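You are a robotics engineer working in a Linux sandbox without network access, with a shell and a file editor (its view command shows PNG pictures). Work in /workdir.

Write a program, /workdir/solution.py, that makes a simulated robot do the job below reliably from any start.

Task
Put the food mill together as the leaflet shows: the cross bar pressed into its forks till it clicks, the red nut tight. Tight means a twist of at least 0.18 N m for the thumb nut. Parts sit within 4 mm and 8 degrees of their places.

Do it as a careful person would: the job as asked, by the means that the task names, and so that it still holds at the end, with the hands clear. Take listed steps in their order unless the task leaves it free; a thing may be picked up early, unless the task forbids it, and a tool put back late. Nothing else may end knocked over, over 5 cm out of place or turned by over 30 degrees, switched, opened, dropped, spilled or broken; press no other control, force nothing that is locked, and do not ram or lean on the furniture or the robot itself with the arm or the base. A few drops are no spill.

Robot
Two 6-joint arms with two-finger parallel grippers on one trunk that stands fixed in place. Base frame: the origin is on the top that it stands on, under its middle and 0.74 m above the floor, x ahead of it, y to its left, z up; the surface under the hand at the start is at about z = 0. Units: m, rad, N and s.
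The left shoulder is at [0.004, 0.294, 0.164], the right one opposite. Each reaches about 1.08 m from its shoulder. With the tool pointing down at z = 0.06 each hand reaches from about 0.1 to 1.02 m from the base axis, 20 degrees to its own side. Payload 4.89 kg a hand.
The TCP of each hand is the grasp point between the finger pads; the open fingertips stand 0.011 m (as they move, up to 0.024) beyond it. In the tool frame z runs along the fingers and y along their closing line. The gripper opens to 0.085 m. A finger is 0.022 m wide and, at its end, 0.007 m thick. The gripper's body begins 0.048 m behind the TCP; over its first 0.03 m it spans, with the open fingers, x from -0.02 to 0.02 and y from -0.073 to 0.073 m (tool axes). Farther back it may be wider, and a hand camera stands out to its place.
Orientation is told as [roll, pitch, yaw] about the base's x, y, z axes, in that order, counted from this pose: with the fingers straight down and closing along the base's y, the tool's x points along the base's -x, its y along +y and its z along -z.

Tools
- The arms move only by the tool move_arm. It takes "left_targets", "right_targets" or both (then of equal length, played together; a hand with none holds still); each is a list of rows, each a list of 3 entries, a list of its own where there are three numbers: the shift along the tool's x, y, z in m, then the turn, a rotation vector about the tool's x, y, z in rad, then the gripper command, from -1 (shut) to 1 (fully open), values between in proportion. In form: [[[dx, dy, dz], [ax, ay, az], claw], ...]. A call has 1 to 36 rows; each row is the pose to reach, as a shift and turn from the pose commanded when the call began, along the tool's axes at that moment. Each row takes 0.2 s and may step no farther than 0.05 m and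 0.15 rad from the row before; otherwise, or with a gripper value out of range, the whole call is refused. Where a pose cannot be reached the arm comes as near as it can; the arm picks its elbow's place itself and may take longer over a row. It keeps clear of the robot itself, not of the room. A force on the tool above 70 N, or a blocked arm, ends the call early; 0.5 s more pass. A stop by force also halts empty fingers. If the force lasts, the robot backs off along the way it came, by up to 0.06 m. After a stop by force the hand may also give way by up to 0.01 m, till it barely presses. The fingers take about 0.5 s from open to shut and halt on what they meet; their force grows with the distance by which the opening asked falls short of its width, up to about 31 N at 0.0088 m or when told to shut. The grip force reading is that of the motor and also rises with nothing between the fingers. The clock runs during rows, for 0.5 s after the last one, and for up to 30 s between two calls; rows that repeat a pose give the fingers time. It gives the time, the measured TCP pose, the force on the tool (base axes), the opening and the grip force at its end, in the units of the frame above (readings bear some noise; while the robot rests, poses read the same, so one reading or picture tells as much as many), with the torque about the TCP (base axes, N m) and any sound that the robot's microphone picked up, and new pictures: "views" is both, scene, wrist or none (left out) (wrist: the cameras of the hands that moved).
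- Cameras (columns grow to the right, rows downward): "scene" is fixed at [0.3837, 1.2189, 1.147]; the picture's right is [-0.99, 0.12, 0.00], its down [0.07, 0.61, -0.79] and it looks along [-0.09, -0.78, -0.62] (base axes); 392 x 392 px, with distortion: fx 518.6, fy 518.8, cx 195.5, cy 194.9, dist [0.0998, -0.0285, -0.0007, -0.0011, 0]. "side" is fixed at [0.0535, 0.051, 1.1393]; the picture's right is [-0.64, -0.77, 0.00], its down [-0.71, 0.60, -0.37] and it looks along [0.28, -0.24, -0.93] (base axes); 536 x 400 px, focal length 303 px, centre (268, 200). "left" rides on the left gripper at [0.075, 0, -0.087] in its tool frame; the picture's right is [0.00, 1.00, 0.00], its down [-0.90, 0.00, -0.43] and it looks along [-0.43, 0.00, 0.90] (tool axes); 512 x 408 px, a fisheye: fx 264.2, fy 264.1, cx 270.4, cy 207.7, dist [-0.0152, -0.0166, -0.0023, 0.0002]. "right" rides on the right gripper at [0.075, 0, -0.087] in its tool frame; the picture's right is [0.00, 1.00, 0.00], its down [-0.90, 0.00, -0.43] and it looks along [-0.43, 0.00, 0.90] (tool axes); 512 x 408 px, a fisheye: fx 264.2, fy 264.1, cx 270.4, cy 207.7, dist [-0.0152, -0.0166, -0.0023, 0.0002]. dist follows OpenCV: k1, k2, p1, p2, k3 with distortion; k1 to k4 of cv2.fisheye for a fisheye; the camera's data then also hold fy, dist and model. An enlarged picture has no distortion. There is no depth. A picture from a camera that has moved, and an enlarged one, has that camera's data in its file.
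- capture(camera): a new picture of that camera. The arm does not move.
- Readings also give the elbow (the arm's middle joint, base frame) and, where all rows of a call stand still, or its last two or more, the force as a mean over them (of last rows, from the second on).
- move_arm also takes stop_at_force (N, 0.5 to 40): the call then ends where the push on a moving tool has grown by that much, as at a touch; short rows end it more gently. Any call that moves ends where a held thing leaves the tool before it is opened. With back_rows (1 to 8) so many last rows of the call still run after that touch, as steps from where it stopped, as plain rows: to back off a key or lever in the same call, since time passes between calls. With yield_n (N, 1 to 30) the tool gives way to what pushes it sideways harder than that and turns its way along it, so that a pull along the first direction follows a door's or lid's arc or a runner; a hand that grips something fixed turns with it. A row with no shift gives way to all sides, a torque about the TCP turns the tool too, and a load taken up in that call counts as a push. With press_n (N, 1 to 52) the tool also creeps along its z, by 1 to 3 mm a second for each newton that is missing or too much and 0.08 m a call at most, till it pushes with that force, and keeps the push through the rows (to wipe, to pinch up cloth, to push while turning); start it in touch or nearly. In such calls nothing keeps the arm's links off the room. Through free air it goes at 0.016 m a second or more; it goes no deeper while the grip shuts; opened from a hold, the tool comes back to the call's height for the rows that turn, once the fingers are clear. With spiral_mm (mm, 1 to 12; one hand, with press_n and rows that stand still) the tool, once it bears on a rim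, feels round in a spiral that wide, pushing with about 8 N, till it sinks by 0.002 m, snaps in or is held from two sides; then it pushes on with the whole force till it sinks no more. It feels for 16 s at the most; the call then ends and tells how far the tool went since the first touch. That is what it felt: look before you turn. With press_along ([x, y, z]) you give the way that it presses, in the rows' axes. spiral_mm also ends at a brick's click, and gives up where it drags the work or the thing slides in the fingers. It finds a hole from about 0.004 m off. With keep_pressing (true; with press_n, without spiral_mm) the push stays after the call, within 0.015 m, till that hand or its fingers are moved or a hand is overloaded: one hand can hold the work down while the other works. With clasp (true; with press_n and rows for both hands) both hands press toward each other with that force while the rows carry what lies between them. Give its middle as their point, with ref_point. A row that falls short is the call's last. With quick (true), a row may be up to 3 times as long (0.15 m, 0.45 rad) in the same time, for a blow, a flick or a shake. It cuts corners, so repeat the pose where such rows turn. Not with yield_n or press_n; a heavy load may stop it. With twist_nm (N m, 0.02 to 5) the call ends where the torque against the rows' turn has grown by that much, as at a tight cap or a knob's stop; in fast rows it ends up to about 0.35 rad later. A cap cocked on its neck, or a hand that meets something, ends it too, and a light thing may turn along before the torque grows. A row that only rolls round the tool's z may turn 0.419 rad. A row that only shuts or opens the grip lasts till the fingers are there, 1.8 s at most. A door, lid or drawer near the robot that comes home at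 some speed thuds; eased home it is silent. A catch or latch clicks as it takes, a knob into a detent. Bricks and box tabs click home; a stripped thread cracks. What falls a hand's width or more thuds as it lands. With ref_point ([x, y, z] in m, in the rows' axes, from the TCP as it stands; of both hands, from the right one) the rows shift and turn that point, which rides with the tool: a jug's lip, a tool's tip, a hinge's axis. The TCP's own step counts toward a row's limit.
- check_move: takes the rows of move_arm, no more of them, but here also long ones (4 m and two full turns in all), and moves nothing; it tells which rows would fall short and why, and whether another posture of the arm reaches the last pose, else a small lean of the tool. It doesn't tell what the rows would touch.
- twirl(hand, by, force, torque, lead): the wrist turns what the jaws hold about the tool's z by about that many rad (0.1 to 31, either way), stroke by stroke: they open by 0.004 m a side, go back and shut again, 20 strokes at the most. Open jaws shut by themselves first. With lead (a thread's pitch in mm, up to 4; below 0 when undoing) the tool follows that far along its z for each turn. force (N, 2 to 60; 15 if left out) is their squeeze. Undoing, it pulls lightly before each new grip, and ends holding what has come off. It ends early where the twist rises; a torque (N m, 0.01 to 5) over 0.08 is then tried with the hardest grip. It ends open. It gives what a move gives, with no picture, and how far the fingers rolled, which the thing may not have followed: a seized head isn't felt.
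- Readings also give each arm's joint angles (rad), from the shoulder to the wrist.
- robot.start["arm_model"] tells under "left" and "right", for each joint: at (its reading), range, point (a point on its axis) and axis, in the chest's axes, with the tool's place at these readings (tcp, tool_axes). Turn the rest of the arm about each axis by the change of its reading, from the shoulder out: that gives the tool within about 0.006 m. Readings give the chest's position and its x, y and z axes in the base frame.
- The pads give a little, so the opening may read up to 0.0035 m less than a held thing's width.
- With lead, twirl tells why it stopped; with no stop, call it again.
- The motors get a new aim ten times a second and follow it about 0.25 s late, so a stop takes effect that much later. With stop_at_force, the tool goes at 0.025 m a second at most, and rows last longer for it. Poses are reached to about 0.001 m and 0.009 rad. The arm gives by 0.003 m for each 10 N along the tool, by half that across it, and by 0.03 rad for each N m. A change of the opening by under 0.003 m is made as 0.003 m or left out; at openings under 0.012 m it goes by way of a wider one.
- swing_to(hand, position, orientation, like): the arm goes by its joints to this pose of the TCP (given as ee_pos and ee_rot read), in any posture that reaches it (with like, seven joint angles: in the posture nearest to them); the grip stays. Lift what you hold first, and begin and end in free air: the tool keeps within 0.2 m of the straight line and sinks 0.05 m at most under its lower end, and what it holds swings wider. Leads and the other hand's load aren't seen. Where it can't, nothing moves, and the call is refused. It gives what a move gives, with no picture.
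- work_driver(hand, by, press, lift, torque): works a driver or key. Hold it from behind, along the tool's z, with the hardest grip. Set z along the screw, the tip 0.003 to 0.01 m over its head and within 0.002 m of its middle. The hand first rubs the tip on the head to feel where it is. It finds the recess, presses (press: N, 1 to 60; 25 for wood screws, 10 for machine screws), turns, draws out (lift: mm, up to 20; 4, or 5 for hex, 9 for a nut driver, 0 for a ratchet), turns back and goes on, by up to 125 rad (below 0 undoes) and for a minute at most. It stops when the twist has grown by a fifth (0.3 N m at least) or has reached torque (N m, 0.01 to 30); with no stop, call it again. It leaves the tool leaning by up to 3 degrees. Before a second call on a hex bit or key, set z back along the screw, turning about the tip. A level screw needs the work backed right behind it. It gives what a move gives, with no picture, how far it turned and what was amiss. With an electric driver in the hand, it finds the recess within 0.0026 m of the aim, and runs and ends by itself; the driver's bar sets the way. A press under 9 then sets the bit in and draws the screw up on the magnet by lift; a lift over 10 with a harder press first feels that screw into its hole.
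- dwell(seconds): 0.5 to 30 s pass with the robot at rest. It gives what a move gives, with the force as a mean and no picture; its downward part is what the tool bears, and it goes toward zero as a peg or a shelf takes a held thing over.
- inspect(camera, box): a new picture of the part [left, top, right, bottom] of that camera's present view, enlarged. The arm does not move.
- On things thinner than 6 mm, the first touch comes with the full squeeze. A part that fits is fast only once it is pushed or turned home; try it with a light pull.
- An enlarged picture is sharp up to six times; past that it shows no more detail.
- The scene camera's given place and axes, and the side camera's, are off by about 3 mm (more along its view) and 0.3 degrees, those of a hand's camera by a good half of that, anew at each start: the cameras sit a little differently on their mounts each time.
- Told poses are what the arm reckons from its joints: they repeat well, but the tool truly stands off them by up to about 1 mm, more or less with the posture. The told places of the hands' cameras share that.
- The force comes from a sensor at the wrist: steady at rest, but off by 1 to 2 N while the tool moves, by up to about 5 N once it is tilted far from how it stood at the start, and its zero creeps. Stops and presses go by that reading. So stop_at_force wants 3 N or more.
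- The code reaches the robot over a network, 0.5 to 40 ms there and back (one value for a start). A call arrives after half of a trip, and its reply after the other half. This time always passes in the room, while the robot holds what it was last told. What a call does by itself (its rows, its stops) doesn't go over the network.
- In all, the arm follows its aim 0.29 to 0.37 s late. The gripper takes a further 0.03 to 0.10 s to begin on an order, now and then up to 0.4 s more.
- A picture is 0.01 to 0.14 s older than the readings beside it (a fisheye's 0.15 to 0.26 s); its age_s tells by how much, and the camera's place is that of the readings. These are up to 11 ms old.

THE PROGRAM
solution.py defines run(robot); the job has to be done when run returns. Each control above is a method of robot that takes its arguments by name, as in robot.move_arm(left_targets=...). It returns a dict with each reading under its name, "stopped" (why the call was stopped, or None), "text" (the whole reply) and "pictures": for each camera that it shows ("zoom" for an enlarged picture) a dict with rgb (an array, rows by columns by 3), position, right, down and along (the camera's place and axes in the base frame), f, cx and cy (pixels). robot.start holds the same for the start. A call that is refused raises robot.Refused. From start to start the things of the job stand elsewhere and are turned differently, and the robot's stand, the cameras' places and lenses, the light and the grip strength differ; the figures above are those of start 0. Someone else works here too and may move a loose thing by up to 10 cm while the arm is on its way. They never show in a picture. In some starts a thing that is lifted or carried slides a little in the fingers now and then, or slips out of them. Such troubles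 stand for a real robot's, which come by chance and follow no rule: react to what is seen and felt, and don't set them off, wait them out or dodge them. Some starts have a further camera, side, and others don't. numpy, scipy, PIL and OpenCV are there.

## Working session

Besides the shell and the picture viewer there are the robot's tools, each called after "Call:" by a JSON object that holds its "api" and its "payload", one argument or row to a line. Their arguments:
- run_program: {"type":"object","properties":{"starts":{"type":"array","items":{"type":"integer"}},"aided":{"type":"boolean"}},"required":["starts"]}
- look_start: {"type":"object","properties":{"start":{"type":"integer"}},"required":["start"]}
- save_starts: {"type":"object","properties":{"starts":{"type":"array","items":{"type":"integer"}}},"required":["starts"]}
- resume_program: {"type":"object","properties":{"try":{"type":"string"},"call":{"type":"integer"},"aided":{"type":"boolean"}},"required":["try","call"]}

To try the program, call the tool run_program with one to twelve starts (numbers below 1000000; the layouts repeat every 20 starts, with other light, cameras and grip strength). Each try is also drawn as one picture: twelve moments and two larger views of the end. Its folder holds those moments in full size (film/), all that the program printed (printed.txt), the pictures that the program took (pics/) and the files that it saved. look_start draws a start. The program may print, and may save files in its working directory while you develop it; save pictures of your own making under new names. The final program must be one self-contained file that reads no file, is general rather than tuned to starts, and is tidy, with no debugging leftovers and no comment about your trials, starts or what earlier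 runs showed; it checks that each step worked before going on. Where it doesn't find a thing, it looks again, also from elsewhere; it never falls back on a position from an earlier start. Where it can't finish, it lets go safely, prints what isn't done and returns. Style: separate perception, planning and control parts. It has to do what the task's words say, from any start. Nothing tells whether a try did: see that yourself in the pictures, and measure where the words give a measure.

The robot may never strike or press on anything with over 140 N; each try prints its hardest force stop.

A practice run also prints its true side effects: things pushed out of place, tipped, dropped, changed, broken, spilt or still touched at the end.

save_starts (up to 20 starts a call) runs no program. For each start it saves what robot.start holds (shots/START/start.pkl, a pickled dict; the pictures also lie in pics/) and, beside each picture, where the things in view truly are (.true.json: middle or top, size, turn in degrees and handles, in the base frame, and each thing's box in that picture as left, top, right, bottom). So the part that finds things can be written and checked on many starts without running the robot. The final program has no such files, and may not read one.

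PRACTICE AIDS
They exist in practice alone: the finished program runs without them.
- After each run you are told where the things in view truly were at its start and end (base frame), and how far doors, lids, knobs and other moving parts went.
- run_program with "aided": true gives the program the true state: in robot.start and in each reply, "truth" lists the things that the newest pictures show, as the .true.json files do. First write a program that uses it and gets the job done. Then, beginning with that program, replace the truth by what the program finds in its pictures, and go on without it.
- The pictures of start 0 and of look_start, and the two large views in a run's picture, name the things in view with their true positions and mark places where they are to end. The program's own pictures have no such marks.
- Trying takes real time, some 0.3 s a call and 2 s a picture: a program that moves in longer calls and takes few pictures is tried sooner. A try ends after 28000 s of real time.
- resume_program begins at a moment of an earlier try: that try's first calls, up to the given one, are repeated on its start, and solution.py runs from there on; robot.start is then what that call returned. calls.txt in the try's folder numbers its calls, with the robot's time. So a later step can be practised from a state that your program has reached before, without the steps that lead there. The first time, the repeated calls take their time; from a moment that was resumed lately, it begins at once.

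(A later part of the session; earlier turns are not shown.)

```bash
cd /workdir && cat src/f_job.py
```

```text
# =============================================================================
# The job
# =============================================================================

# Tool poses to look from, given for the left hand as (position, yaw, tilt) in degrees.
SURVEY = [((0.28, 0.12, 0.4), 0, 14), ((0.36, 0.36, 0.42), 90, 10), ((0.33, 0.34, 0.42), 0, 10)]
FURTHER_LOOKOUTS = [((0.36, y, 0.33), yaw, tilt) for y in (0.15, 0.4, -0.1, 0.55)
                    for yaw, tilt in ((150, -5), (-60, 10), (0, -15))]
CLOSE_UPS = {"disc": ((0, 0, 0.003), 0.07), "paddle": ((0, 0, 0.03), 0.075), "bar": ((0, 0, 0.01), 0.04),
             "crank": ((0, 0.033, 0.015), 0.058), "nut": ((0, 0, 0.012), 0.025)}
NUT_TORQUE, THREAD_PITCH_MM, TIGHT_NUT_SEAT, CLICKED_BAR_SEAT = 0.27, 1.0, 0.146, 0.116
MOST_TRIES = 14

Held = collections.namedtuple("Held", "side name grip")


class Explorer:
    """Gets the arms about and keeps the scene up to date."""

    def __init__(self, robot):
        self.arms, self.scene, self.held = Arms(robot), Scene(), None

    def room(self):
        return Room(dict(self.scene.things), self.scene.walls, {side: self.arms.joints(side) for side in SIDES},
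                    {side: self.arms.opening(side) for side in SIDES})

    def try_to_go(self, side, goal):
        """Bring a hand to a pose. Tells whether there was a free way."""
        if distance(self.arms.tool(side), goal) < 0.003 and angle_between(self.arms.tool(side), goal) < 0.02:
            return True
        load = self.held.grip.load(self.held.name) if self.held and self.held.side == side else None
        way = self.room().route(side, goal, load)
        self.arms.follow(side, way)
        return bool(way)

    def go(self, side, goal):
        if not self.try_to_go(side, goal):
            raise Trouble(f"no free way for the {side} arm")

    def rest(self, side, posture=REST_POSTURES[0]):
        self.go(side, skeleton(side, posture)[0][0])

    def make_way_for(self, side, posture=REST_POSTURES[0]):
        if not self.try_to_go(other(side), skeleton(other(side), posture)[0][0]):
            self.rest(side)
            self.rest(other(side), posture)

    def draw_back(self, side):
        """Take the hand out along its own axis, as far as is free."""
        T, opening = self.arms.tool(side), self.arms.opening(side)
        for back in (LOOK_BACK, 0.06, 0.04, 0.02):
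            if (self.room().least_gaps(side, [T @ rise(-back)], opening) > -0.002).all():
                return self.arms.go_straight(side, T @ rise(-back))

    def look(self, side, *spots):
        return self.arms.look(side, self.room().links(side), spots)

    def close_up(self, name, T=None):
        point, radius = CLOSE_UPS[name]
        return apply(self.scene.things[name] if T is None else T, point), radius

    def wide_view(self, side):
        self.arms.set_fingers(side, FULLY_OPEN)
        return self.look(side)[0]

    def wide_views(self, lookouts):
        """Bring each hand in turn to these lookouts, yielding its view."""
        for side, sign in SIDES.items():
            self.make_way_for(side)
            for position, yaw, tilt in lookouts:
                goal = tool_pose(np.array(position) * (1, sign, 1), sign * rad(yaw), rad(tilt))
                roomy = (self.room().least_gaps(side, [goal], FULLY_OPEN) > (0, 0.02, 0)).all()
                if roomy and self.try_to_go(side, goal):
                    yield self.wide_view(side)

    def views_over(self, T, side=None):
        """Views down on a thing at T, with this hand or the nearer one turned several ways."""
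        side = side or ("left" if T[1, 3] > 0 else "right")
        self.make_way_for(side)
        lookouts = plan_lookouts(self.room(), side, T[:3, 3] + 0.08 * Z, 3, 0.15)
        return [self.wide_view(side) for goal in lookouts if self.try_to_go(side, goal)]

    def find_afresh(self, name):
        """Forget how a part on the table lay, and look for it from close by."""
        views = self.views_over(self.scene.things[name])
        if views and self.scene.find_all([name], views):
            del self.scene.things[name]

    def survey(self, *needed):
        """Make sure of every loose thing, looking further while a needed one is missing."""
        views = list(self.wide_views(SURVEY))
        missing, further = self.scene.update(views), self.wide_views(FURTHER_LOOKOUTS)
        for name in (name for name in needed if name in missing):
            self.scene.things.pop(name, None)
            if name in PARTS and self.look_into_bowl(name):
                continue
            while name in missing:
                views.append(next(further, None))
                if views[-1] is None:
                    raise Stuck(f"the {name} is nowhere to be seen")
                missing = self.scene.find_all(missing, views[-3:])

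    def look_into_bowl(self, name):
        """Tells whether a lost part was found in the bowl or on it."""
        self.scene.things.pop(name, None)
        views = self.views_over(self.scene.things["bowl"])
        return self.scene.measure_bowl(views) and self.scene.find_in_bowl(name, views)

    def calibrate_camera(self, side):
        """Learn how the camera sits on its mount, from the bowl."""
        for _ in range(3):
            views = self.views_over(self.scene.things["bowl"], side)
            if not views:
                return
            mount, T = calibrate(SHAPES["bowl"], self.scene.things["bowl"], views)
            for view in views:
                view.mount = mount
            if all(judge(SHAPES["bowl"], T, [view], []).support > SEEN_WELL for view in views):
                self.arms.mounts[side] = mount
                return self.scene.put("bowl", T)
            if not self.scene.track("bowl", views[-1:]):
                self.survey("bowl")

    def review(self, name, views):
        """Bring the scene up to date from close views of a loose thing."""
        before = dict(self.scene.things)
        lost = [name] * (not self.scene.track(name, views)) + self.scene.strays(views[0], name)
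        if lost:
            raise Trouble(f"the {lost[0]} is gone from its place")
        for thing, T in before.items():
            if distance(T, self.scene.things[thing]) > 0.015:
                raise Moved(f"the {thing} has moved")

    def sits(self, name, side, height):
        """Look whether a part sits on the bowl's axis, level and at this height."""
        views = self.look(side, self.close_up(name))
        if not self.scene.measure_bowl(views[:1]):
            raise Trouble("the bowl is gone from its place")
        yaw = {"disc": 0.001, "nut": 0.15}.get(name, 0.06)
        lean = {"disc": 0.003, "bar": 0.01}.get(name, 0.03)
        spreads = (0.001, 0.001, 0.0002, lean, lean, yaw), (0.003, 0.003, 0.003, 0.05, 0.05, yaw)
        return self.scene.measure_fitted(name, views, spreads) and self.scene.is_seated(name, height)


class Handler(Explorer):
    """Takes parts, passes them on, sets them down and fits them."""

    def grasp(self, name, side, grip):
        """Shut the fingers on a part, looking at it twice on the way in."""
        things = self.scene.things
        self.arms.set_fingers(side, grip.wide)
        self.go(side, things[name] @ grip.pose @ rise(-LOOK_BACK))
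        for back in (0.035, 0):
            self.review(name, self.look(side, self.close_up(name)))
            grip = grip.cleared(things[name])
            if pick_strain(self.room(), side, name, things[name], grip) == np.inf:
                raise Moved(f"the {name} needs another grip")
            hold = things[name] @ grip.pose
            self.arms.go_straight(side, hold @ rise(-distance(hold, self.arms.tool(side))))
            if not self.arms.feel_to(side, hold @ rise(-back)):
                raise Trouble(f"the fingers met something on the way to the {name}")
        if abs(self.arms.set_fingers(side, 0) - grip.width) > 0.003:
            self.let_go(side, grip.wide)
            raise Trouble(f"the fingers missed the {name}")
        self.held = Held(side, name, grip)

    def let_go(self, side, opening):
        self.arms.set_fingers(side, opening)
        if self.held and self.held.side == side:
            self.held = None
        self.draw_back(side)

    def held_pose(self):
        return self.arms.tool(self.held.side) @ inverse(self.held.grip.pose)

    def check_hold(self, *spots):
        """See how the held part lies in the fingers now. Returns whether it shows, and the views."""
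        side, name, grip = self.held
        views = self.look(side, self.close_up(name, self.held_pose()), *spots)
        if not self.arms.holds_something(side):
            raise Trouble(f"the {name} slipped out of the {side} hand")
        found = grip_seen(name, views[:2], grip.pose)
        if found is not None:
            self.held = Held(side, name, Grip(found, grip.width))
        return found is not None, views

    def lift(self):
        side, name, _ = self.held
        T = self.scene.things.pop(name)
        goal = rise(lift_height(self.room(), name, T)) @ self.arms.tool(side)
        if not self.scene.is_by_bowl(T):
            self.arms.go_straight(side, goal)
        elif not self.arms.feel_to(side, goal, 0.001, 4):
            self.scene.put(name, self.held_pose())
            self.let_go(side, self.held.grip.wide)
            raise Trouble(f"the {name} doesn't come out freely")

    def hand_over(self):
        """Pass the held part to the other hand, which takes it from its upper side."""
        giver, name, grip = self.held
        T, second = plan_hand_over(self.room(), giver, name, grip)
        self.go(giver, T @ grip.pose)
        self.check_hold()
        self.scene.put(name, self.held_pose())
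        self.grasp(name, other(giver), second)
        self.let_go(giver, grip.wide)
        self.rest(giver)

    def set_down(self):
        """Leave the held part on a free spot of the table or, failing that, straight below."""
        side, name, grip = self.held
        self.scene.things.pop(name, None)
        spots = set_down_poses(self.room(), side, name, grip)
        T = next((T for T in spots if self.try_to_go(side, rise(0.035) @ T @ grip.pose)), None)
        if T is None:
            T = rise(-apply(self.held_pose(), SHAPES[name].points)[:, 2].min()) @ self.held_pose()
        elif self.check_hold()[0]:
            grip = self.held.grip
            self.arms.go_straight(side, rise(0.015) @ T @ grip.pose)
        self.arms.feel_to(side, rise(-0.001) @ T @ grip.pose, 0.016, 4)
        self.scene.put(name, self.held_pose())
        self.let_go(side, grip.wide)

    def free_hands(self):
        """Put down what is held and draw the hands back. Returns where a part was lost, if one was."""
        lost_at = None
        if self.held and not self.arms.holds_something(self.held.side):
            self.scene.things.pop(self.held.name, None)
            lost_at, self.held = self.held_pose(), None
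        for side in (side for side in SIDES if not self.held or self.held.side != side):
            if self.room().gaps(side, self.arms.joints(side), self.arms.opening(side))[0, 1:].min() < 0.012:
                self.draw_back(side)
        if self.held:
            self.set_down()
        return lost_at

    def aim(self):
        """Hold the part over the bowl and measure both. Returns the tool's way in, or None if either has moved."""
        side, name, grip = self.held
        options = placings(self.room(), side, name, self.scene.seat_of(name), grip, self.arms.tool(side))
        if not options:
            raise Trouble(f"this grip doesn't bring the {name} to its seat")
        T, host, before = options[0][1], HOSTS.get(name), self.scene.things["bowl"]
        top = self.scene.top_of(host) if host else T
        keys = apply(top, lathe([(0.005, 0), (0.006, -0.02)], 6) if host else ring(0.097, 0.07, 12))
        self.go(side, plan_hover(self.room(), side, name, T, grip, keys))
        shows, views = self.check_hold(*[(apply(top, -0.012 * Z), 0.025)] * bool(host))
        if not shows:
            raise Trouble(f"the {name} isn't in the fingers as it was")
        load = [(SHAPES[name], self.held_pose())]
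        if not self.scene.measure_bowl(views[:1], load) and not self.scene.track("bowl", views[:1]):
            raise Trouble("the bowl is gone from its place")
        if max(distance(before, self.scene.things["bowl"]), distance(grip.pose, self.held.grip.pose)) > 0.008:
            return None
        if host and not self.scene.measure_fitted(host, views[::2], [self.scene.play_of(host)], load):
            if host == self.scene.fitted[-1]:
                self.scene.fitted.pop()
            raise Trouble(f"the {host} doesn't show where it was fitted")
        seat = self.scene.seat_of(name)
        yaw = yaw_of(T) - yaw_of(seat)
        if name in ("bar", "crank"):
            yaw -= wrap(yaw, rad(PARTS[name].symmetry))
        return [T @ self.held.grip.pose for T in way_in(self.scene.things, name, seat @ turn(Z, yaw))]

    def insert(self):
        """Set the held part on its seat and let go."""
        for way in filter(None, (self.aim() for _ in range(4))):
            side, name, grip = self.held
            self.arms.go_straight(side, way[0])
            slow = [T for A, B in zip(way[1:], way[2:]) for T in between(A, B, 0.002)]
            self.arms.feel(side, between(way[0], way[1]) + slow + [rise(-0.001) @ way[-1]], 4)
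            deep_enough = way[-1][2, 3] + PARTS[name].slack
            if self.arms.tool(side)[2, 3] > deep_enough:
                self.arms.press(side, 8, spiral_mm=3)
            if self.arms.tool(side)[2, 3] < deep_enough:
                self.scene.put(name, way[-1] @ inverse(grip.pose))
                return self.let_go(side, grip.wide)
            self.arms.go_straight(side, rise(way[0][2, 3] - self.arms.tool(side)[2, 3]) @ self.arms.tool(side))
        raise Trouble(f"the {self.held.name} doesn't go in")


class Job(Handler):
    """The leaflet's steps."""

    def __init__(self, robot):
        super().__init__(robot)
        self.ready = self.clicked = self.threaded = self.tight = False
        self.tried = []

    def begin(self):
        for side, sign in SIDES.items() if not self.scene.things else ():
            T = self.arms.tool(side)
            self.arms.go_straight(side, rise(0.42 - T[2, 3]) @ T)
            self.arms.go_straight(side, tool_pose((0.33, 0.34 * sign, 0.42)))
        self.survey("bowl", "leaflet")
        for side in SIDES:
            self.calibrate_camera(side)
        self.ready = True

    def reach_for(self, name):
        plan = plan_transfer(self.room(), name, self.scene.seat_of(name), self.tried)
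        if plan is None:
            if not self.scene.is_by_bowl(self.scene.things[name]):
                self.find_afresh(name)
            raise Trouble(f"no hand can get at the {name}")
        self.make_way_for(plan.side, plan.rest)
        self.tried.append((plan.side, self.scene.things[name] @ plan.grip.pose))
        self.grasp(name, plan.side, plan.grip)
        return plan

    def mount(self, name):
        """Bring a part to its seat, or to a spot from which that can be done."""
        if name not in self.scene.things:
            self.survey("bowl", name)
        if name in self.scene.fitted:
            return
        plan = self.reach_for(name)
        self.lift()
        if plan.aim == HAND_OVER:
            self.hand_over()
        if plan.aim != FIT:
            return self.set_down()
        self.arms.sounds.clear()
        self.insert()
        if not self.sits(name, plan.side, PARTS[name].seat):
            raise Trouble(f"the {name} doesn't sit right")
        self.scene.fitted.append(name)

    def holds_fast(self, name):
        """Try a fitted part with a light pull."""
        side = self.reach_for(name).side
        hold, weight = self.arms.tool(side), self.arms.weight(side)
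        self.arms.go_straight(side, rise(0.005) @ hold)
        pull = self.arms.weight(side) - weight
        self.arms.go_straight(side, hold)
        self.let_go(side, self.held.grip.wide)
        return pull > 3.5

    def click_bar(self):
        """Press the bar home with a fingertip on either side of the shaft."""
        opening, things = 0.03, self.scene.things
        grips = [tool_pose((0.01 + tip_reach(opening)) * Z, yaw) for yaw in rad((90, 270))]
        holds = [upright(things["bar"], PARTS["bar"].seat) @ grip for grip in grips]
        side, posture, k = plan_upright_work(self.room().without("bar"), holds, opening)
        self.make_way_for(side, posture)
        self.arms.set_fingers(side, opening)
        self.go(side, holds[k] @ rise(-0.06))
        if not self.sits("bar", side, PARTS["bar"].seat - 0.001):
            self.scene.fitted.remove("bar")
            raise Trouble("the bar doesn't lie in its forks")
        hold = upright(things["bar"], PARTS["bar"].seat) @ grips[k]
        self.arms.go_straight(side, rise(0.025) @ hold)
        self.arms.feel_to(side, rise(-0.005) @ hold, 0.013)
        for force in (20, 35, 50):
            last = "snap" in self.arms.sounds
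            self.arms.press(side, force)
            if last:
                break
        self.draw_back(side)
        if not self.sits("bar", side, CLICKED_BAR_SEAT):
            raise Trouble("the bar isn't down in its forks")
        self.clicked = "snap" in self.arms.sounds or self.holds_fast("bar")
        if not self.clicked:
            print("The bar doesn't catch this way up; turning it over.")
            self.scene.turn_over("bar")

    def tighten_nut(self):
        """Screw the nut down while the other hand keeps the crank from turning along."""
        side, grip, azimuth, tilt = plan_tightening(self.room())
        holder, things = other(side), self.scene.things
        self.make_way_for(holder)
        self.arms.set_fingers(holder, 0)
        stop = stop_pose(things["bowl"][:3, 3], azimuth, tilt)
        self.go(holder, stop @ rise(-0.07))
        if not self.arms.feel_to(holder, stop):
            raise Trouble("the hand met something on its way to the crank")
        self.arms.set_fingers(side, 0.04)
        self.go(side, things["nut"] @ grip @ rise(-0.06))
        if not self.sits("nut", side, things["nut"][2, 3]):
            self.scene.fitted.remove("nut")
            raise Trouble("the nut isn't on its thread")
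        self.threaded |= things["nut"][2, 3] - things["bowl"][2, 3] > TIGHT_NUT_SEAT + 0.0035
        hold = pose(things["nut"][:3, 3] - apply(self.arms.tool(side), inverse(grip)[:3, 3])) @ self.arms.tool(side)
        self.arms.go_straight(side, rise(0.03) @ hold)
        if not self.arms.feel_to(side, hold):
            raise Trouble("the fingers met something on the way to the nut")
        tight = any(self.arms.screw(side, NUT_TORQUE, THREAD_PITCH_MM) for _ in range(5))
        self.let_go(side, 0.045)
        self.arms.go_straight(holder, self.arms.tool(holder) @ rise(-0.07))
        things["nut"] = upright(things["nut"], TIGHT_NUT_SEAT)
        self.scene.follow_crank(self.look(side))
        self.tight = self.sits("nut", side, TIGHT_NUT_SEAT) and tight
        if not (tight or self.threaded):
            print("The nut doesn't catch this way up; turning it over.")
            self.scene.turn_over("nut")
        elif not self.tight:
            raise Trouble("the nut didn't come tight")

    def open_steps(self):
        """What is still to do, in order, as (words, the part in question, action)."""
        def fitting(name):
            return name in self.scene.fitted, f"fit the {name}", name, functools.partial(self.mount, name)

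        steps = [(self.ready, "find the parts", None, self.begin), fitting("disc"), fitting("paddle"), fitting("bar"),
                 (self.clicked, "click the bar home", "bar", self.click_bar), fitting("crank"), fitting("nut"),
                 (self.tight, "tighten the nut", "nut", self.tighten_nut)]
        return [step[1:] for step in steps if not step[0]]

    def recover(self, name):
        """After a mishap: free the hands and find out how things lie now."""
        last_place = self.free_hands()
        if not self.ready:
            return
        last_place = self.scene.things.get(name, last_place)
        if name not in self.scene.fitted and last_place is not None and self.scene.is_by_bowl(last_place):
            if self.look_into_bowl(name):
                return
        self.survey("bowl", name)

    def work(self):
        tries, mishap = collections.Counter(), False
        while self.open_steps():
            words, name, action = self.open_steps()[0]
            tries[words] += not mishap or 0.5
            if tries[words] > MOST_TRIES:
                raise Stuck(f"too many tries to {words}")
            try:
                if mishap:
                    self.recover(name)
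                else:
                    action()
                mishap = False
            except Trouble as trouble:
                print(f"Trying again: {trouble}.")
                mishap = mishap or self.held is not None or not isinstance(trouble, Moved)
                if not mishap and self.tried:
                    self.tried.pop()
            if words not in [step[0] for step in self.open_steps()]:
                print(f"Done: {words}.")
                self.tried.clear()

    def finish(self):
        self.free_hands()
        for side in SIDES:
            self.rest(side)


def run(robot):
    job = Job(robot)
    try:
        job.work()
    except Stuck as reason:
        print(f"Stopping: {reason}. Not done: {'; '.join(step[0] for step in job.open_steps())}.")
    try:
        job.finish()
    except Trouble as trouble:
        print(f"The hands may not be clear: {trouble}.")
```

```bash
cd /workdir && cat src/c1_view.py src/c2_find.py
```

```text
# =============================================================================
# Perception
# =============================================================================

class View:
    """A hand camera's picture, with the camera's pose and the pose of the hand that bore it."""

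    def __init__(self, picture, hand, opening, mount, links):
        self.rgb = picture["rgb"]
        self.focal = np.array([picture["f"], picture.get("fy", picture["f"])])
        self.middle = np.array([picture["cx"], picture["cy"]])
        self.fisheye = picture["dist"] if picture.get("model") == "fisheye" else None
        left, _, right = np.linalg.svd(np.c_[picture["right"], picture["down"], picture["along"]])
        self.told = pose(picture["position"])
        self.told[:3, :3] = left @ right
        self.hand, self.fingers, self.mount, self.links = hand, hand_shape(round(opening * 1000)), mount, links

    def camera(self, mount=None):
        """The camera's pose, corrected by the mount's error (a pose in the tool frame)."""
        return self.hand @ (self.mount if mount is None else mount) @ inverse(self.hand) @ self.told

    @property
    def eye(self):
        return self.camera()[:3, 3]

    def bent(self, angle):
        return angle * np.polyval([*self.fisheye[::-1], 1], angle ** 2)

    def pixels(self, local):
        """Where points of the camera's frame show."""
        if self.fisheye is None:
            scale = 1 / np.maximum(local[..., 2], 1e-3)
        else:
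            across = np.hypot(local[..., 0], local[..., 1]) + 1e-9
            scale = self.bent(np.minimum(np.arctan2(across, local[..., 2]), 1.4)) / across
        return local[..., :2] * scale[..., None] * self.focal + self.middle

    def project(self, points):
        return self.pixels(apply(inverse(self.camera()), points))

    def holds(self, pixels, margin=4):
        """Which pixels lie in the lit part of the picture."""
        inside = ((pixels >= margin) & (pixels < np.array(self.rgb.shape[1::-1]) - margin)).all(-1)
        return inside if self.fisheye is None else inside & (np.linalg.norm(pixels - self.middle, axis=-1) < 258)

    def robot_hides(self, points, margin=0.0):
        return robot_hides(self.eye, points, [(self.fingers, self.hand)], self.links, margin)

    def pixel_size(self, point):
        return np.linalg.norm(point - self.eye) / self.focal[0]

    def tone(self):
        return cv2.GaussianBlur(np.sqrt(self.rgb.astype(np.float32) / 255), (0, 0), 0.9)

    def edges(self):
        """For each pixel the edge's doubled angle as a vector, near unit length on a clear edge."""
        gx, gy = (cv2.Sobel(self.tone, cv2.CV_32F, k, 1 - k, scale=1 / 8) for k in (1, 0))
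        doubled = np.dstack([(gx * gx - gy * gy).sum(2), (2 * gx * gy).sum(2)])
        size = np.linalg.norm(doubled, axis=2, keepdims=True)
        return doubled / (size + max(4 * self.grain, 0.02) ** 2)

    def grain(self):
        return float(np.median(np.linalg.norm(np.diff(self.tone, axis=1), axis=2)))


def sample(image, pixels):
    flat = pixels.reshape(-1, pixels.shape[-2], 2).astype(np.float32)
    return cv2.remap(image, flat, None, cv2.INTER_LINEAR).reshape(pixels.shape[:-1] + image.shape[2:])


def hidden(eye, points, things, skin=0.0002):
    """Which points are hidden by any of the things, given as (shape, pose)."""
    out = np.zeros(len(points), bool)
    for shape, T in things:
        out |= shape.hides(apply(inverse(T), eye), apply(inverse(T), points), skin)
    return out


def robot_hides(eye, points, hand, links, margin):
    out = hidden(eye, points, hand, -margin)
    for a, b, radius in links:
        out[~out] = segment_gap(eye, points[~out], a, b) < radius + 4 * margin
    return out


class Outline:
    """Those edge points of a posed shape that one view can show."""

    def __init__(self, view, shape, T, blockers):
        self.view = view
        self.scale = view.pixel_size(apply(T, shape.centre))
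        points, along = shape.edge_points(apply(inverse(T), view.eye), min(3 * self.scale, 0.001))
        world = apply(T, points)
        shown = view.holds(view.project(world)) & ~view.robot_hides(world) & ~hidden(view.eye, world, blockers)
        pick = np.flatnonzero(shown)[::max(1, shown.sum() // 300)]
        self.points, self.along = points[pick], along[pick]

    def trace(self, relative):
        """The points' pixels and the edges' normals, for poses of the shape in the camera's frame."""
        rotation = np.swapaxes(relative[..., :3, :3], -1, -2)
        local = self.points @ rotation + relative[..., None, :3, 3]
        pixels = self.view.pixels(local)
        return pixels, unit(self.view.pixels(local + 1e-4 * self.along @ rotation) - pixels)[..., ::-1] * (1, -1)

    def agreement(self, relative, edges):
        pixels, normals = self.trace(relative)
        found = sample(edges, pixels)
        nx, ny = normals[..., 0], normals[..., 1]
        return found[..., 0] * (nx * nx - ny * ny) + found[..., 1] * 2 * nx * ny

    def match(self, relative, reach):
        """The picture's edges near the points, within reach pixels: places, normals, weights."""
        pixels, normals = self.trace(relative)
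        steps = np.arange(-reach - 1, reach + 1.1, 0.5)
        line = pixels[:, None] + steps[:, None] * normals[:, None]
        profile = sum(sample(self.view.tone, line + k * normals[:, None, ::-1] * (1, -1)) for k in (-1.5, 0, 1.5)) / 3
        slope = np.linalg.norm(profile[:, 2:] - profile[:, :-2], axis=2)
        low, peak, high = slope[:, :-2], slope[:, 1:-1], slope[:, 2:]
        clear = peak ** 2 / (peak ** 2 + max(4 * self.view.grain, 0.02) ** 2) * (peak >= low) * (peak >= high)
        rows, best = np.arange(len(pixels)), (clear * np.exp(-(steps[2:-2] / reach) ** 2)).argmax(1)
        a, b, c = low[rows, best], peak[rows, best], high[rows, best]
        offset = steps[2:-2][best] + 0.25 * (a - c) / np.minimum(a - 2 * b + c, -1e-9) * (clear[rows, best] > 0)
        return pixels + offset[:, None] * normals, normals, clear[rows, best]


@dataclass
class Fit:
    pose: np.ndarray
    support: float


def twists(rows):
    """Poses from rows of shift and rotation vector."""
    T = np.tile(np.eye(4), (len(rows), 1, 1))
    T[:, :3, :3], T[:, :3, 3] = Rotation.from_rotvec(rows[:, 3:]).as_matrix(), rows[:, :3]
    return T


def outlines_of(shape, T, views, blockers):
    found = [Outline(view, shape, T, blockers) for view in views]
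    return [outline for outline in found if len(outline.points) >= 8]


def search(outlines, placed, extent):
    """The parameters (in units of their spread) that lay the outlines best on the pictures' edges."""
    random = np.random.default_rng(0)
    cloud = random.normal(size=(1200, 6))
    cloud[0] = 0
    for width in 0.5 ** np.arange(2, 7):
        poses, score = placed(cloud), -0.004 * (cloud ** 2).sum(1)
        for outline in outlines:
            blur = float(np.clip(width * extent / outline.scale, 1, 12))
            edges = cv2.GaussianBlur(outline.view.edges, (0, 0), blur) * np.hypot(1, blur / 1.5)
            agreement = outline.agreement(inverse(outline.view.camera()) @ poses, edges)
            score += agreement.clip(-0.2, 1).mean(1) / len(outlines)
        best = cloud[np.argsort(-score)[:25]]
        cloud = np.vstack([best, np.repeat(best, 14, 0) + width * random.normal(size=(350, 6))])
    return best[0]


def settle(outlines, relative, x, reaches):
    """Draw the outlines onto the nearest edges; relative(view, rows) poses the shape in a camera's frame."""
    for reach in reaches:
        matches = [outline.match(relative(outline.view, x[None])[0], reach) for outline in outlines]
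        for _ in range(2):
            stiffness, pull = np.eye(len(x)), -x
            for outline, (places, normals, weights) in zip(outlines, matches):
                pixels, _ = outline.trace(relative(outline.view, np.vstack([x, x + 1e-3 * np.eye(len(x))])))
                miss = ((pixels - places) * normals).sum(2)
                slopes = (miss[1:] - miss[0]) / 1e-3
                weights = 0.2 * weights ** 2 / (1 + (2.5 * miss[0] / reach) ** 2) ** 2
                stiffness += (slopes * weights) @ slopes.T
                pull -= (slopes * weights) @ miss[0]
            x = x + np.linalg.solve(stiffness, pull)
    return x


def fit(shape, guess, views, spread, blockers=(), frame=None):
    """The shape's pose near a guess. The spread (shift, turn) counts in the frame, by default the guess."""
    frame, spread, blockers = guess if frame is None else frame, np.array(spread), list(blockers)

    def placed(rows):
        return frame @ twists(rows * spread) @ inverse(frame) @ guess

    def relative(view, rows):
        return inverse(view.camera()) @ placed(rows)

    x = np.zeros(6)
    outlines = outlines_of(shape, guess, views, blockers)
    if outlines:
        x = search(outlines, placed, spread[:3].max() + 0.5 * shape.radius * spread[3:].max())
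    for reaches in ((4, 3), (3, 2, 2)):
        x = settle(outlines_of(shape, placed(x[None])[0], views, blockers), relative, x, reaches)
    return judge(shape, placed(x[None])[0], views, blockers)


def judge(shape, T, views, blockers):
    """How much of the posed shape's outline the pictures bear out."""
    votes = [o.agreement(inverse(o.view.camera()) @ T, o.view.edges) for o in outlines_of(shape, T, views, blockers)]
    votes = np.concatenate(votes + [[]])
    return Fit(T, float((votes > 0.35).sum() / max(len(votes), 40)))


def calibrate(shape, guess, views):
    """The mount's error of the camera that took these views of one thing, and that thing's pose."""
    spread = np.array([0.005, 0.005, 0.0007, 0.001, 0.001, 0.03, 0.002, 0.002, 0.002, 0.003, 0.003, 0.003])
    lens = pose(CAMERA_PLACE)

    def mounts(rows):
        return lens @ twists(rows[:, 6:] * spread[6:]) @ inverse(lens)

    def placed(rows):
        return guess @ twists(rows[:, :6] * spread[:6])

    def relative(view, rows):
        return np.linalg.inv(view.camera(mounts(rows))) @ placed(rows)

    x = settle(outlines_of(shape, guess, views, []), relative, np.zeros(12), (8, 6, 5, 4, 3, 3, 2, 2, 2))
    return mounts(x[None])[0], placed(x[None])[0]


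CELL, GRID_START, GRID_SIZE = 0.003, np.array([-0.15, -1.0]), (400, 660)
BARE, METAL, RED, WOOD, FILLED = range(5)


def ramp(values, low, high):
    return np.clip((values - low) / (high - low), 0, 1)


class ColourView:
    """What each pixel of a wide view shows (bare table, metal, red, wood), and which pixels count."""

    def __init__(self, view):
        self.view, self.eye = view, view.eye
        logs = np.log(cv2.GaussianBlur(view.rgb.astype(np.float32), (0, 0), 0.7) + 6)
        pixels = np.stack(np.meshgrid(*(np.arange(0.5, n, 2) for n in view.rgb.shape[1::-1])), -1)
        self.size, pixels = pixels.shape[:2], pixels.reshape(-1, 2)
        flat = (pixels - view.middle) / view.focal
        bent, angles = np.linalg.norm(flat, axis=1) + 1e-9, np.linspace(0, 1.4, 100)
        angle = np.interp(bent, view.bent(angles), angles)
        rays = np.c_[flat * (np.sin(angle) / bent)[:, None], np.cos(angle)] @ view.camera()[:3, :3].T
        self.ground = self.eye + rays * (self.eye[2] / np.maximum(-rays[:, 2], 0.05))[:, None]
        self.open = view.holds(pixels) & (rays[:, 2] < -0.3)
        self.open[self.open] = ~view.robot_hides(self.ground[self.open], 0.002)
        hues = np.dstack([logs[..., 0] - logs[..., 1], logs[..., 0] - logs[..., 2]])
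        samples = hues[::2, ::2].reshape(-1, 2)[self.open]
        hues -= np.median(samples[samples[:, 1] < np.percentile(samples[:, 1], 10) + 0.15], 0)
        filled, red = ramp(hues[..., 1], 0.17, 0.33), ramp(hues[..., 0], 0.65, 0.95)
        wood = ramp(hues[..., 1], 0.8, 1.1) * (1 - red)
        self.colours = np.dstack([1 - filled, filled * (1 - red), red, wood]).astype(np.float32)

    def cover(self, things, margin):
        self.open[self.open] &= ~hidden(self.eye, self.ground[self.open], things, -margin)

    def at(self, points):
        """The colours at points in space, and how much this view counts there."""
        pixels = self.view.project(points)
        shown = sample(self.open.reshape(self.size).astype(np.float32), pixels / 2 - 0.25) > 0.99
        offset = points - self.eye
        return sample(self.colours, pixels), shown * offset[..., 2] ** 2 / (offset ** 2).sum(-1) ** 2


def patch(xs, ys, z, step=0.008):
    return corners(*(np.linspace(a, b, int((b - a) / step) + 1 + (b > a)) for a, b in (xs, ys)), [z])


def fan(radii, degrees, z):
    """Points on opposite sectors."""
    return np.array([(s * r * np.cos(a), s * r * np.sin(a), z) for r in radii for a in rad(degrees) for s in (1, -1)])


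def border(half_x, half_y, step, centre=(0, 0, 0)):
    sides = [patch((x, x), (-half_y, half_y), 0, step) for x in (-half_x, half_x)]
    return np.vstack(sides + [patch((-half_x, half_x), (y, y), 0, step) for y in (-half_y, half_y)]) + centre


# For each thing: the turns to try, and the colours that groups of its points must show. The first group leads.
PATTERNS = {
    "bowl": (range(0, 360, 3), [(RED, patch((-0.004, 0.004), (0.127, 0.19), 0.11)), (METAL, ring(0.094, 0.11, 24)),
                                (METAL, ring(0.057, 0.045, 16)), (BARE, ring(0.125, 0.11, 24)),
                                (BARE, border(0.02, 0.05, 0.02, (0, 0.165, 0.11)))]),
    "leaflet": (range(0, 360, 4), [(FILLED, patch((-0.2, 0.2), (-0.088, -0.05), 0, 0.04)),
                                   (FILLED, patch((-0.2, 0.2), (0, 0), 0.2, 0.04)),
                                   (BARE, patch((-0.2, 0.2), (-0.107, -0.107), 0, 0.03)),
                                   (BARE, corners((-0.222, 0.222), (-0.09, -0.07), [0]))]),
    "stand": (range(0, 90, 6), [(WOOD, patch((-0.034, 0.034), (-0.034, 0.034), 0.015, 0.02)),
                                (BARE, border(0.05, 0.05, 0.02))]),
    "crank": (range(0, 360, 5), [(RED, ring(0.005, 0.03, 6, KNOB[:2])), (METAL, ring(0.008, 0.015, 8)),
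                                 (METAL, patch((-0.002, 0.002), (0.016, 0.05), 0)),
                                 (BARE, border(0.02, 0.057, 0.015, (0, 0.036, 0)))]),
    "bar": (range(0, 180, 2), [(METAL, patch((-0.097, 0.097), (-0.004, 0.004), 0.015, 0.012)),
                               (BARE, corners(np.linspace(-0.1, 0.1, 9), (-0.018, 0.018), [0])),
                               (BARE, corners((-0.112, 0.112), (-0.004, 0.004), [0.015]))]),
    "disc": ([0], [(METAL, lathe([(0.02, 0), (0.04, 0)], 16)), (METAL, ring(0.055, 0)), (BARE, ring(0.068, 0))]),
    "paddle": (range(0, 180, 6), [(METAL, fan((0.025, 0.037, 0.048), np.arange(12, 110, 12), 0.015)),
                                  (BARE, fan((0.035, 0.05), (137, 150, 163), 0.015)), (BARE, ring(0.066, 0.015))]),
    "nut": ([0], [(RED, ring(0.007, 0.015, 10)), (BARE, ring(0.021, 0.015, 16))]),
}
# The colours along the core of a part, which show whichever way it lies.
CORES = {"disc": [(METAL, lathe([(0.02, 0), (0.04, 0)], 16))],
         "paddle": [(METAL, np.linspace(0.008 * Z, 0.088 * Z, 9))],
         "bar": [(METAL, patch((-0.097, 0.097), (0, 0), 0.005, 0.012))],
         "crank": [(RED, KNOB + ring(0.005, 0, 6)), (METAL, ring(0.005, 0.007, 6)),
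                   (METAL, patch((0, 0), (0.016, 0.05), 0.002))],
         "nut": [(RED, ring(0.005, 0.008, 6))]}


def shows_core(name, T, views):
    """Whether the core of a part at T shows its colours in any of the wide views."""
    return any(all(view.at(apply(T, points))[0][:, colour].mean() > 0.6 for colour, points in CORES[name])
               for view in map(ColourView, views))


def patterns_of(name):
    """(rest, turns, groups) for each way of lying that has a look of its own."""
    degrees, groups = PATTERNS[name]
    yield np.eye(4), degrees, groups
    if name == "paddle":
        yield rise(STAND_HEIGHT), degrees, [(METAL, groups[0][1] + STAND_HEIGHT * Z)]
    for rest in (rest for rest in RESTS[name][1:] if lean_of(rest) < 3):
        around = patch((-0.13, 0.13), (-0.13, 0.13), 0, 0.005)
        gaps = np.linalg.norm(around[:, None, :2] - apply(rest, SHAPES[name].cloud)[:, :2], axis=2).min(1)
        groups = [(colour, apply(rest, points)) for colour, points in CORES[name]]
        groups = [(colour, np.c_[points[:, :2], points[:, 2].round(2)]) for colour, points in groups]
        yield rest, range(0, 360, 5), groups + [(BARE, around[abs(gaps - 0.012) < 0.002])]


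class Overview:
    """Wide views laid over each other on level grids, to find things by their colours."""

    def __init__(self, views):
        self.views, self.layers = views, {}
        self.cells = np.moveaxis(np.indices(GRID_SIZE), 0, -1) * CELL + GRID_START

    def cover(self, things):
        """Leave out what known things hide; the leaflet's place is known only roughly."""
        for view, (shape, T) in itertools.product(self.views, things):
            view.cover([(shape, T)], 0.015 if shape is SHAPES["leaflet"] else 0.003)
        self.layers = {}

    def crop(self, edges):
        """Leave out what shows beyond the table's edges."""
        for view in self.views:
            view.open &= (view.ground @ edges[:, :3].T + edges[:, 3] > 0.012).all(1)
        self.layers = {}

    def layer(self, z):
        """The share of each colour in each cell at that height, times whether it was seen; and that."""
        if z not in self.layers:
            seen = [view.at(np.dstack([self.cells, np.full(GRID_SIZE, z)])) for view in self.views]
            colours, weights = np.array([c for c, _ in seen]), np.array([w for _, w in seen], np.float32)
            weights /= weights.sum(0) + 1e-9
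            mean = (colours * weights[..., None]).sum(0)
            bare = (colours[..., BARE] * ramp(weights, 0.05, 0.15)).max(0)
            known = weights.sum(0)
            self.layers[z] = np.dstack([bare, mean[..., 1:], known - bare, known]).astype(np.float32)
        return self.layers[z]

    def table(self):
        """The corners of the table top."""
        bare = cv2.morphologyEx((self.layer(0)[..., BARE] > 0.5).astype(np.uint8), cv2.MORPH_OPEN, np.ones((7, 7)))
        top = max(cv2.findContours(bare, cv2.RETR_EXTERNAL, cv2.CHAIN_APPROX_SIMPLE)[0], key=cv2.contourArea)
        return cv2.boxPoints(cv2.minAreaRect(top))[:, ::-1] * CELL + GRID_START

    def scores(self, groups, places, rotation):
        score = np.ones(len(places))
        for colour, points in groups:
            alive = score > 0.15
            if alive.any():
                at = ((places[alive, None] + (points @ rotation.T)[:, :2] - GRID_START) / CELL)[..., ::-1]
                found = np.hstack([sample(self.layer(z), at[:, points[:, 2] == z]) for z in set(points[:, 2])])
                found = found[..., [colour, -1]].mean(1)
                score[alive] *= (found[:, 0] + 0.05) / (found[:, 1] + 0.1) * (found[:, 1] + 0.05) ** 0.15
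        return score

    def candidates(self, degrees, groups, allowed, count=3):
        """The likeliest places of a pattern, each with its score; allowed(places) says where it may lie."""
        colour, points = groups[0]
        anchor = points[len(points) // 2]
        lead = self.cells[self.layer(anchor[2])[..., colour] > 0.4]
        lead = lead[allowed(lead)]
        lead = lead[::1 + len(lead) // 4000]
        rows = [np.zeros((0, 4))]
        for yaw in rad(degrees) if len(lead) else ():
            rotation = turn(Z, yaw)[:3, :3]
            places = lead - (rotation @ anchor)[:2]
            rows.append(np.c_[places, np.full(len(places), yaw), self.scores(groups, places, rotation)])
        rows, found = np.vstack(rows), []
        while len(found) < count and len(rows) and rows[:, 3].max() > 0.15:
            x, y, yaw, score = rows[rows[:, 3].argmax()]
            found.append((score, pose((x, y, 0), yaw * Z)))
            rows = rows[np.hypot(rows[:, 0] - x, rows[:, 1] - y) > 0.03]
        return found
```

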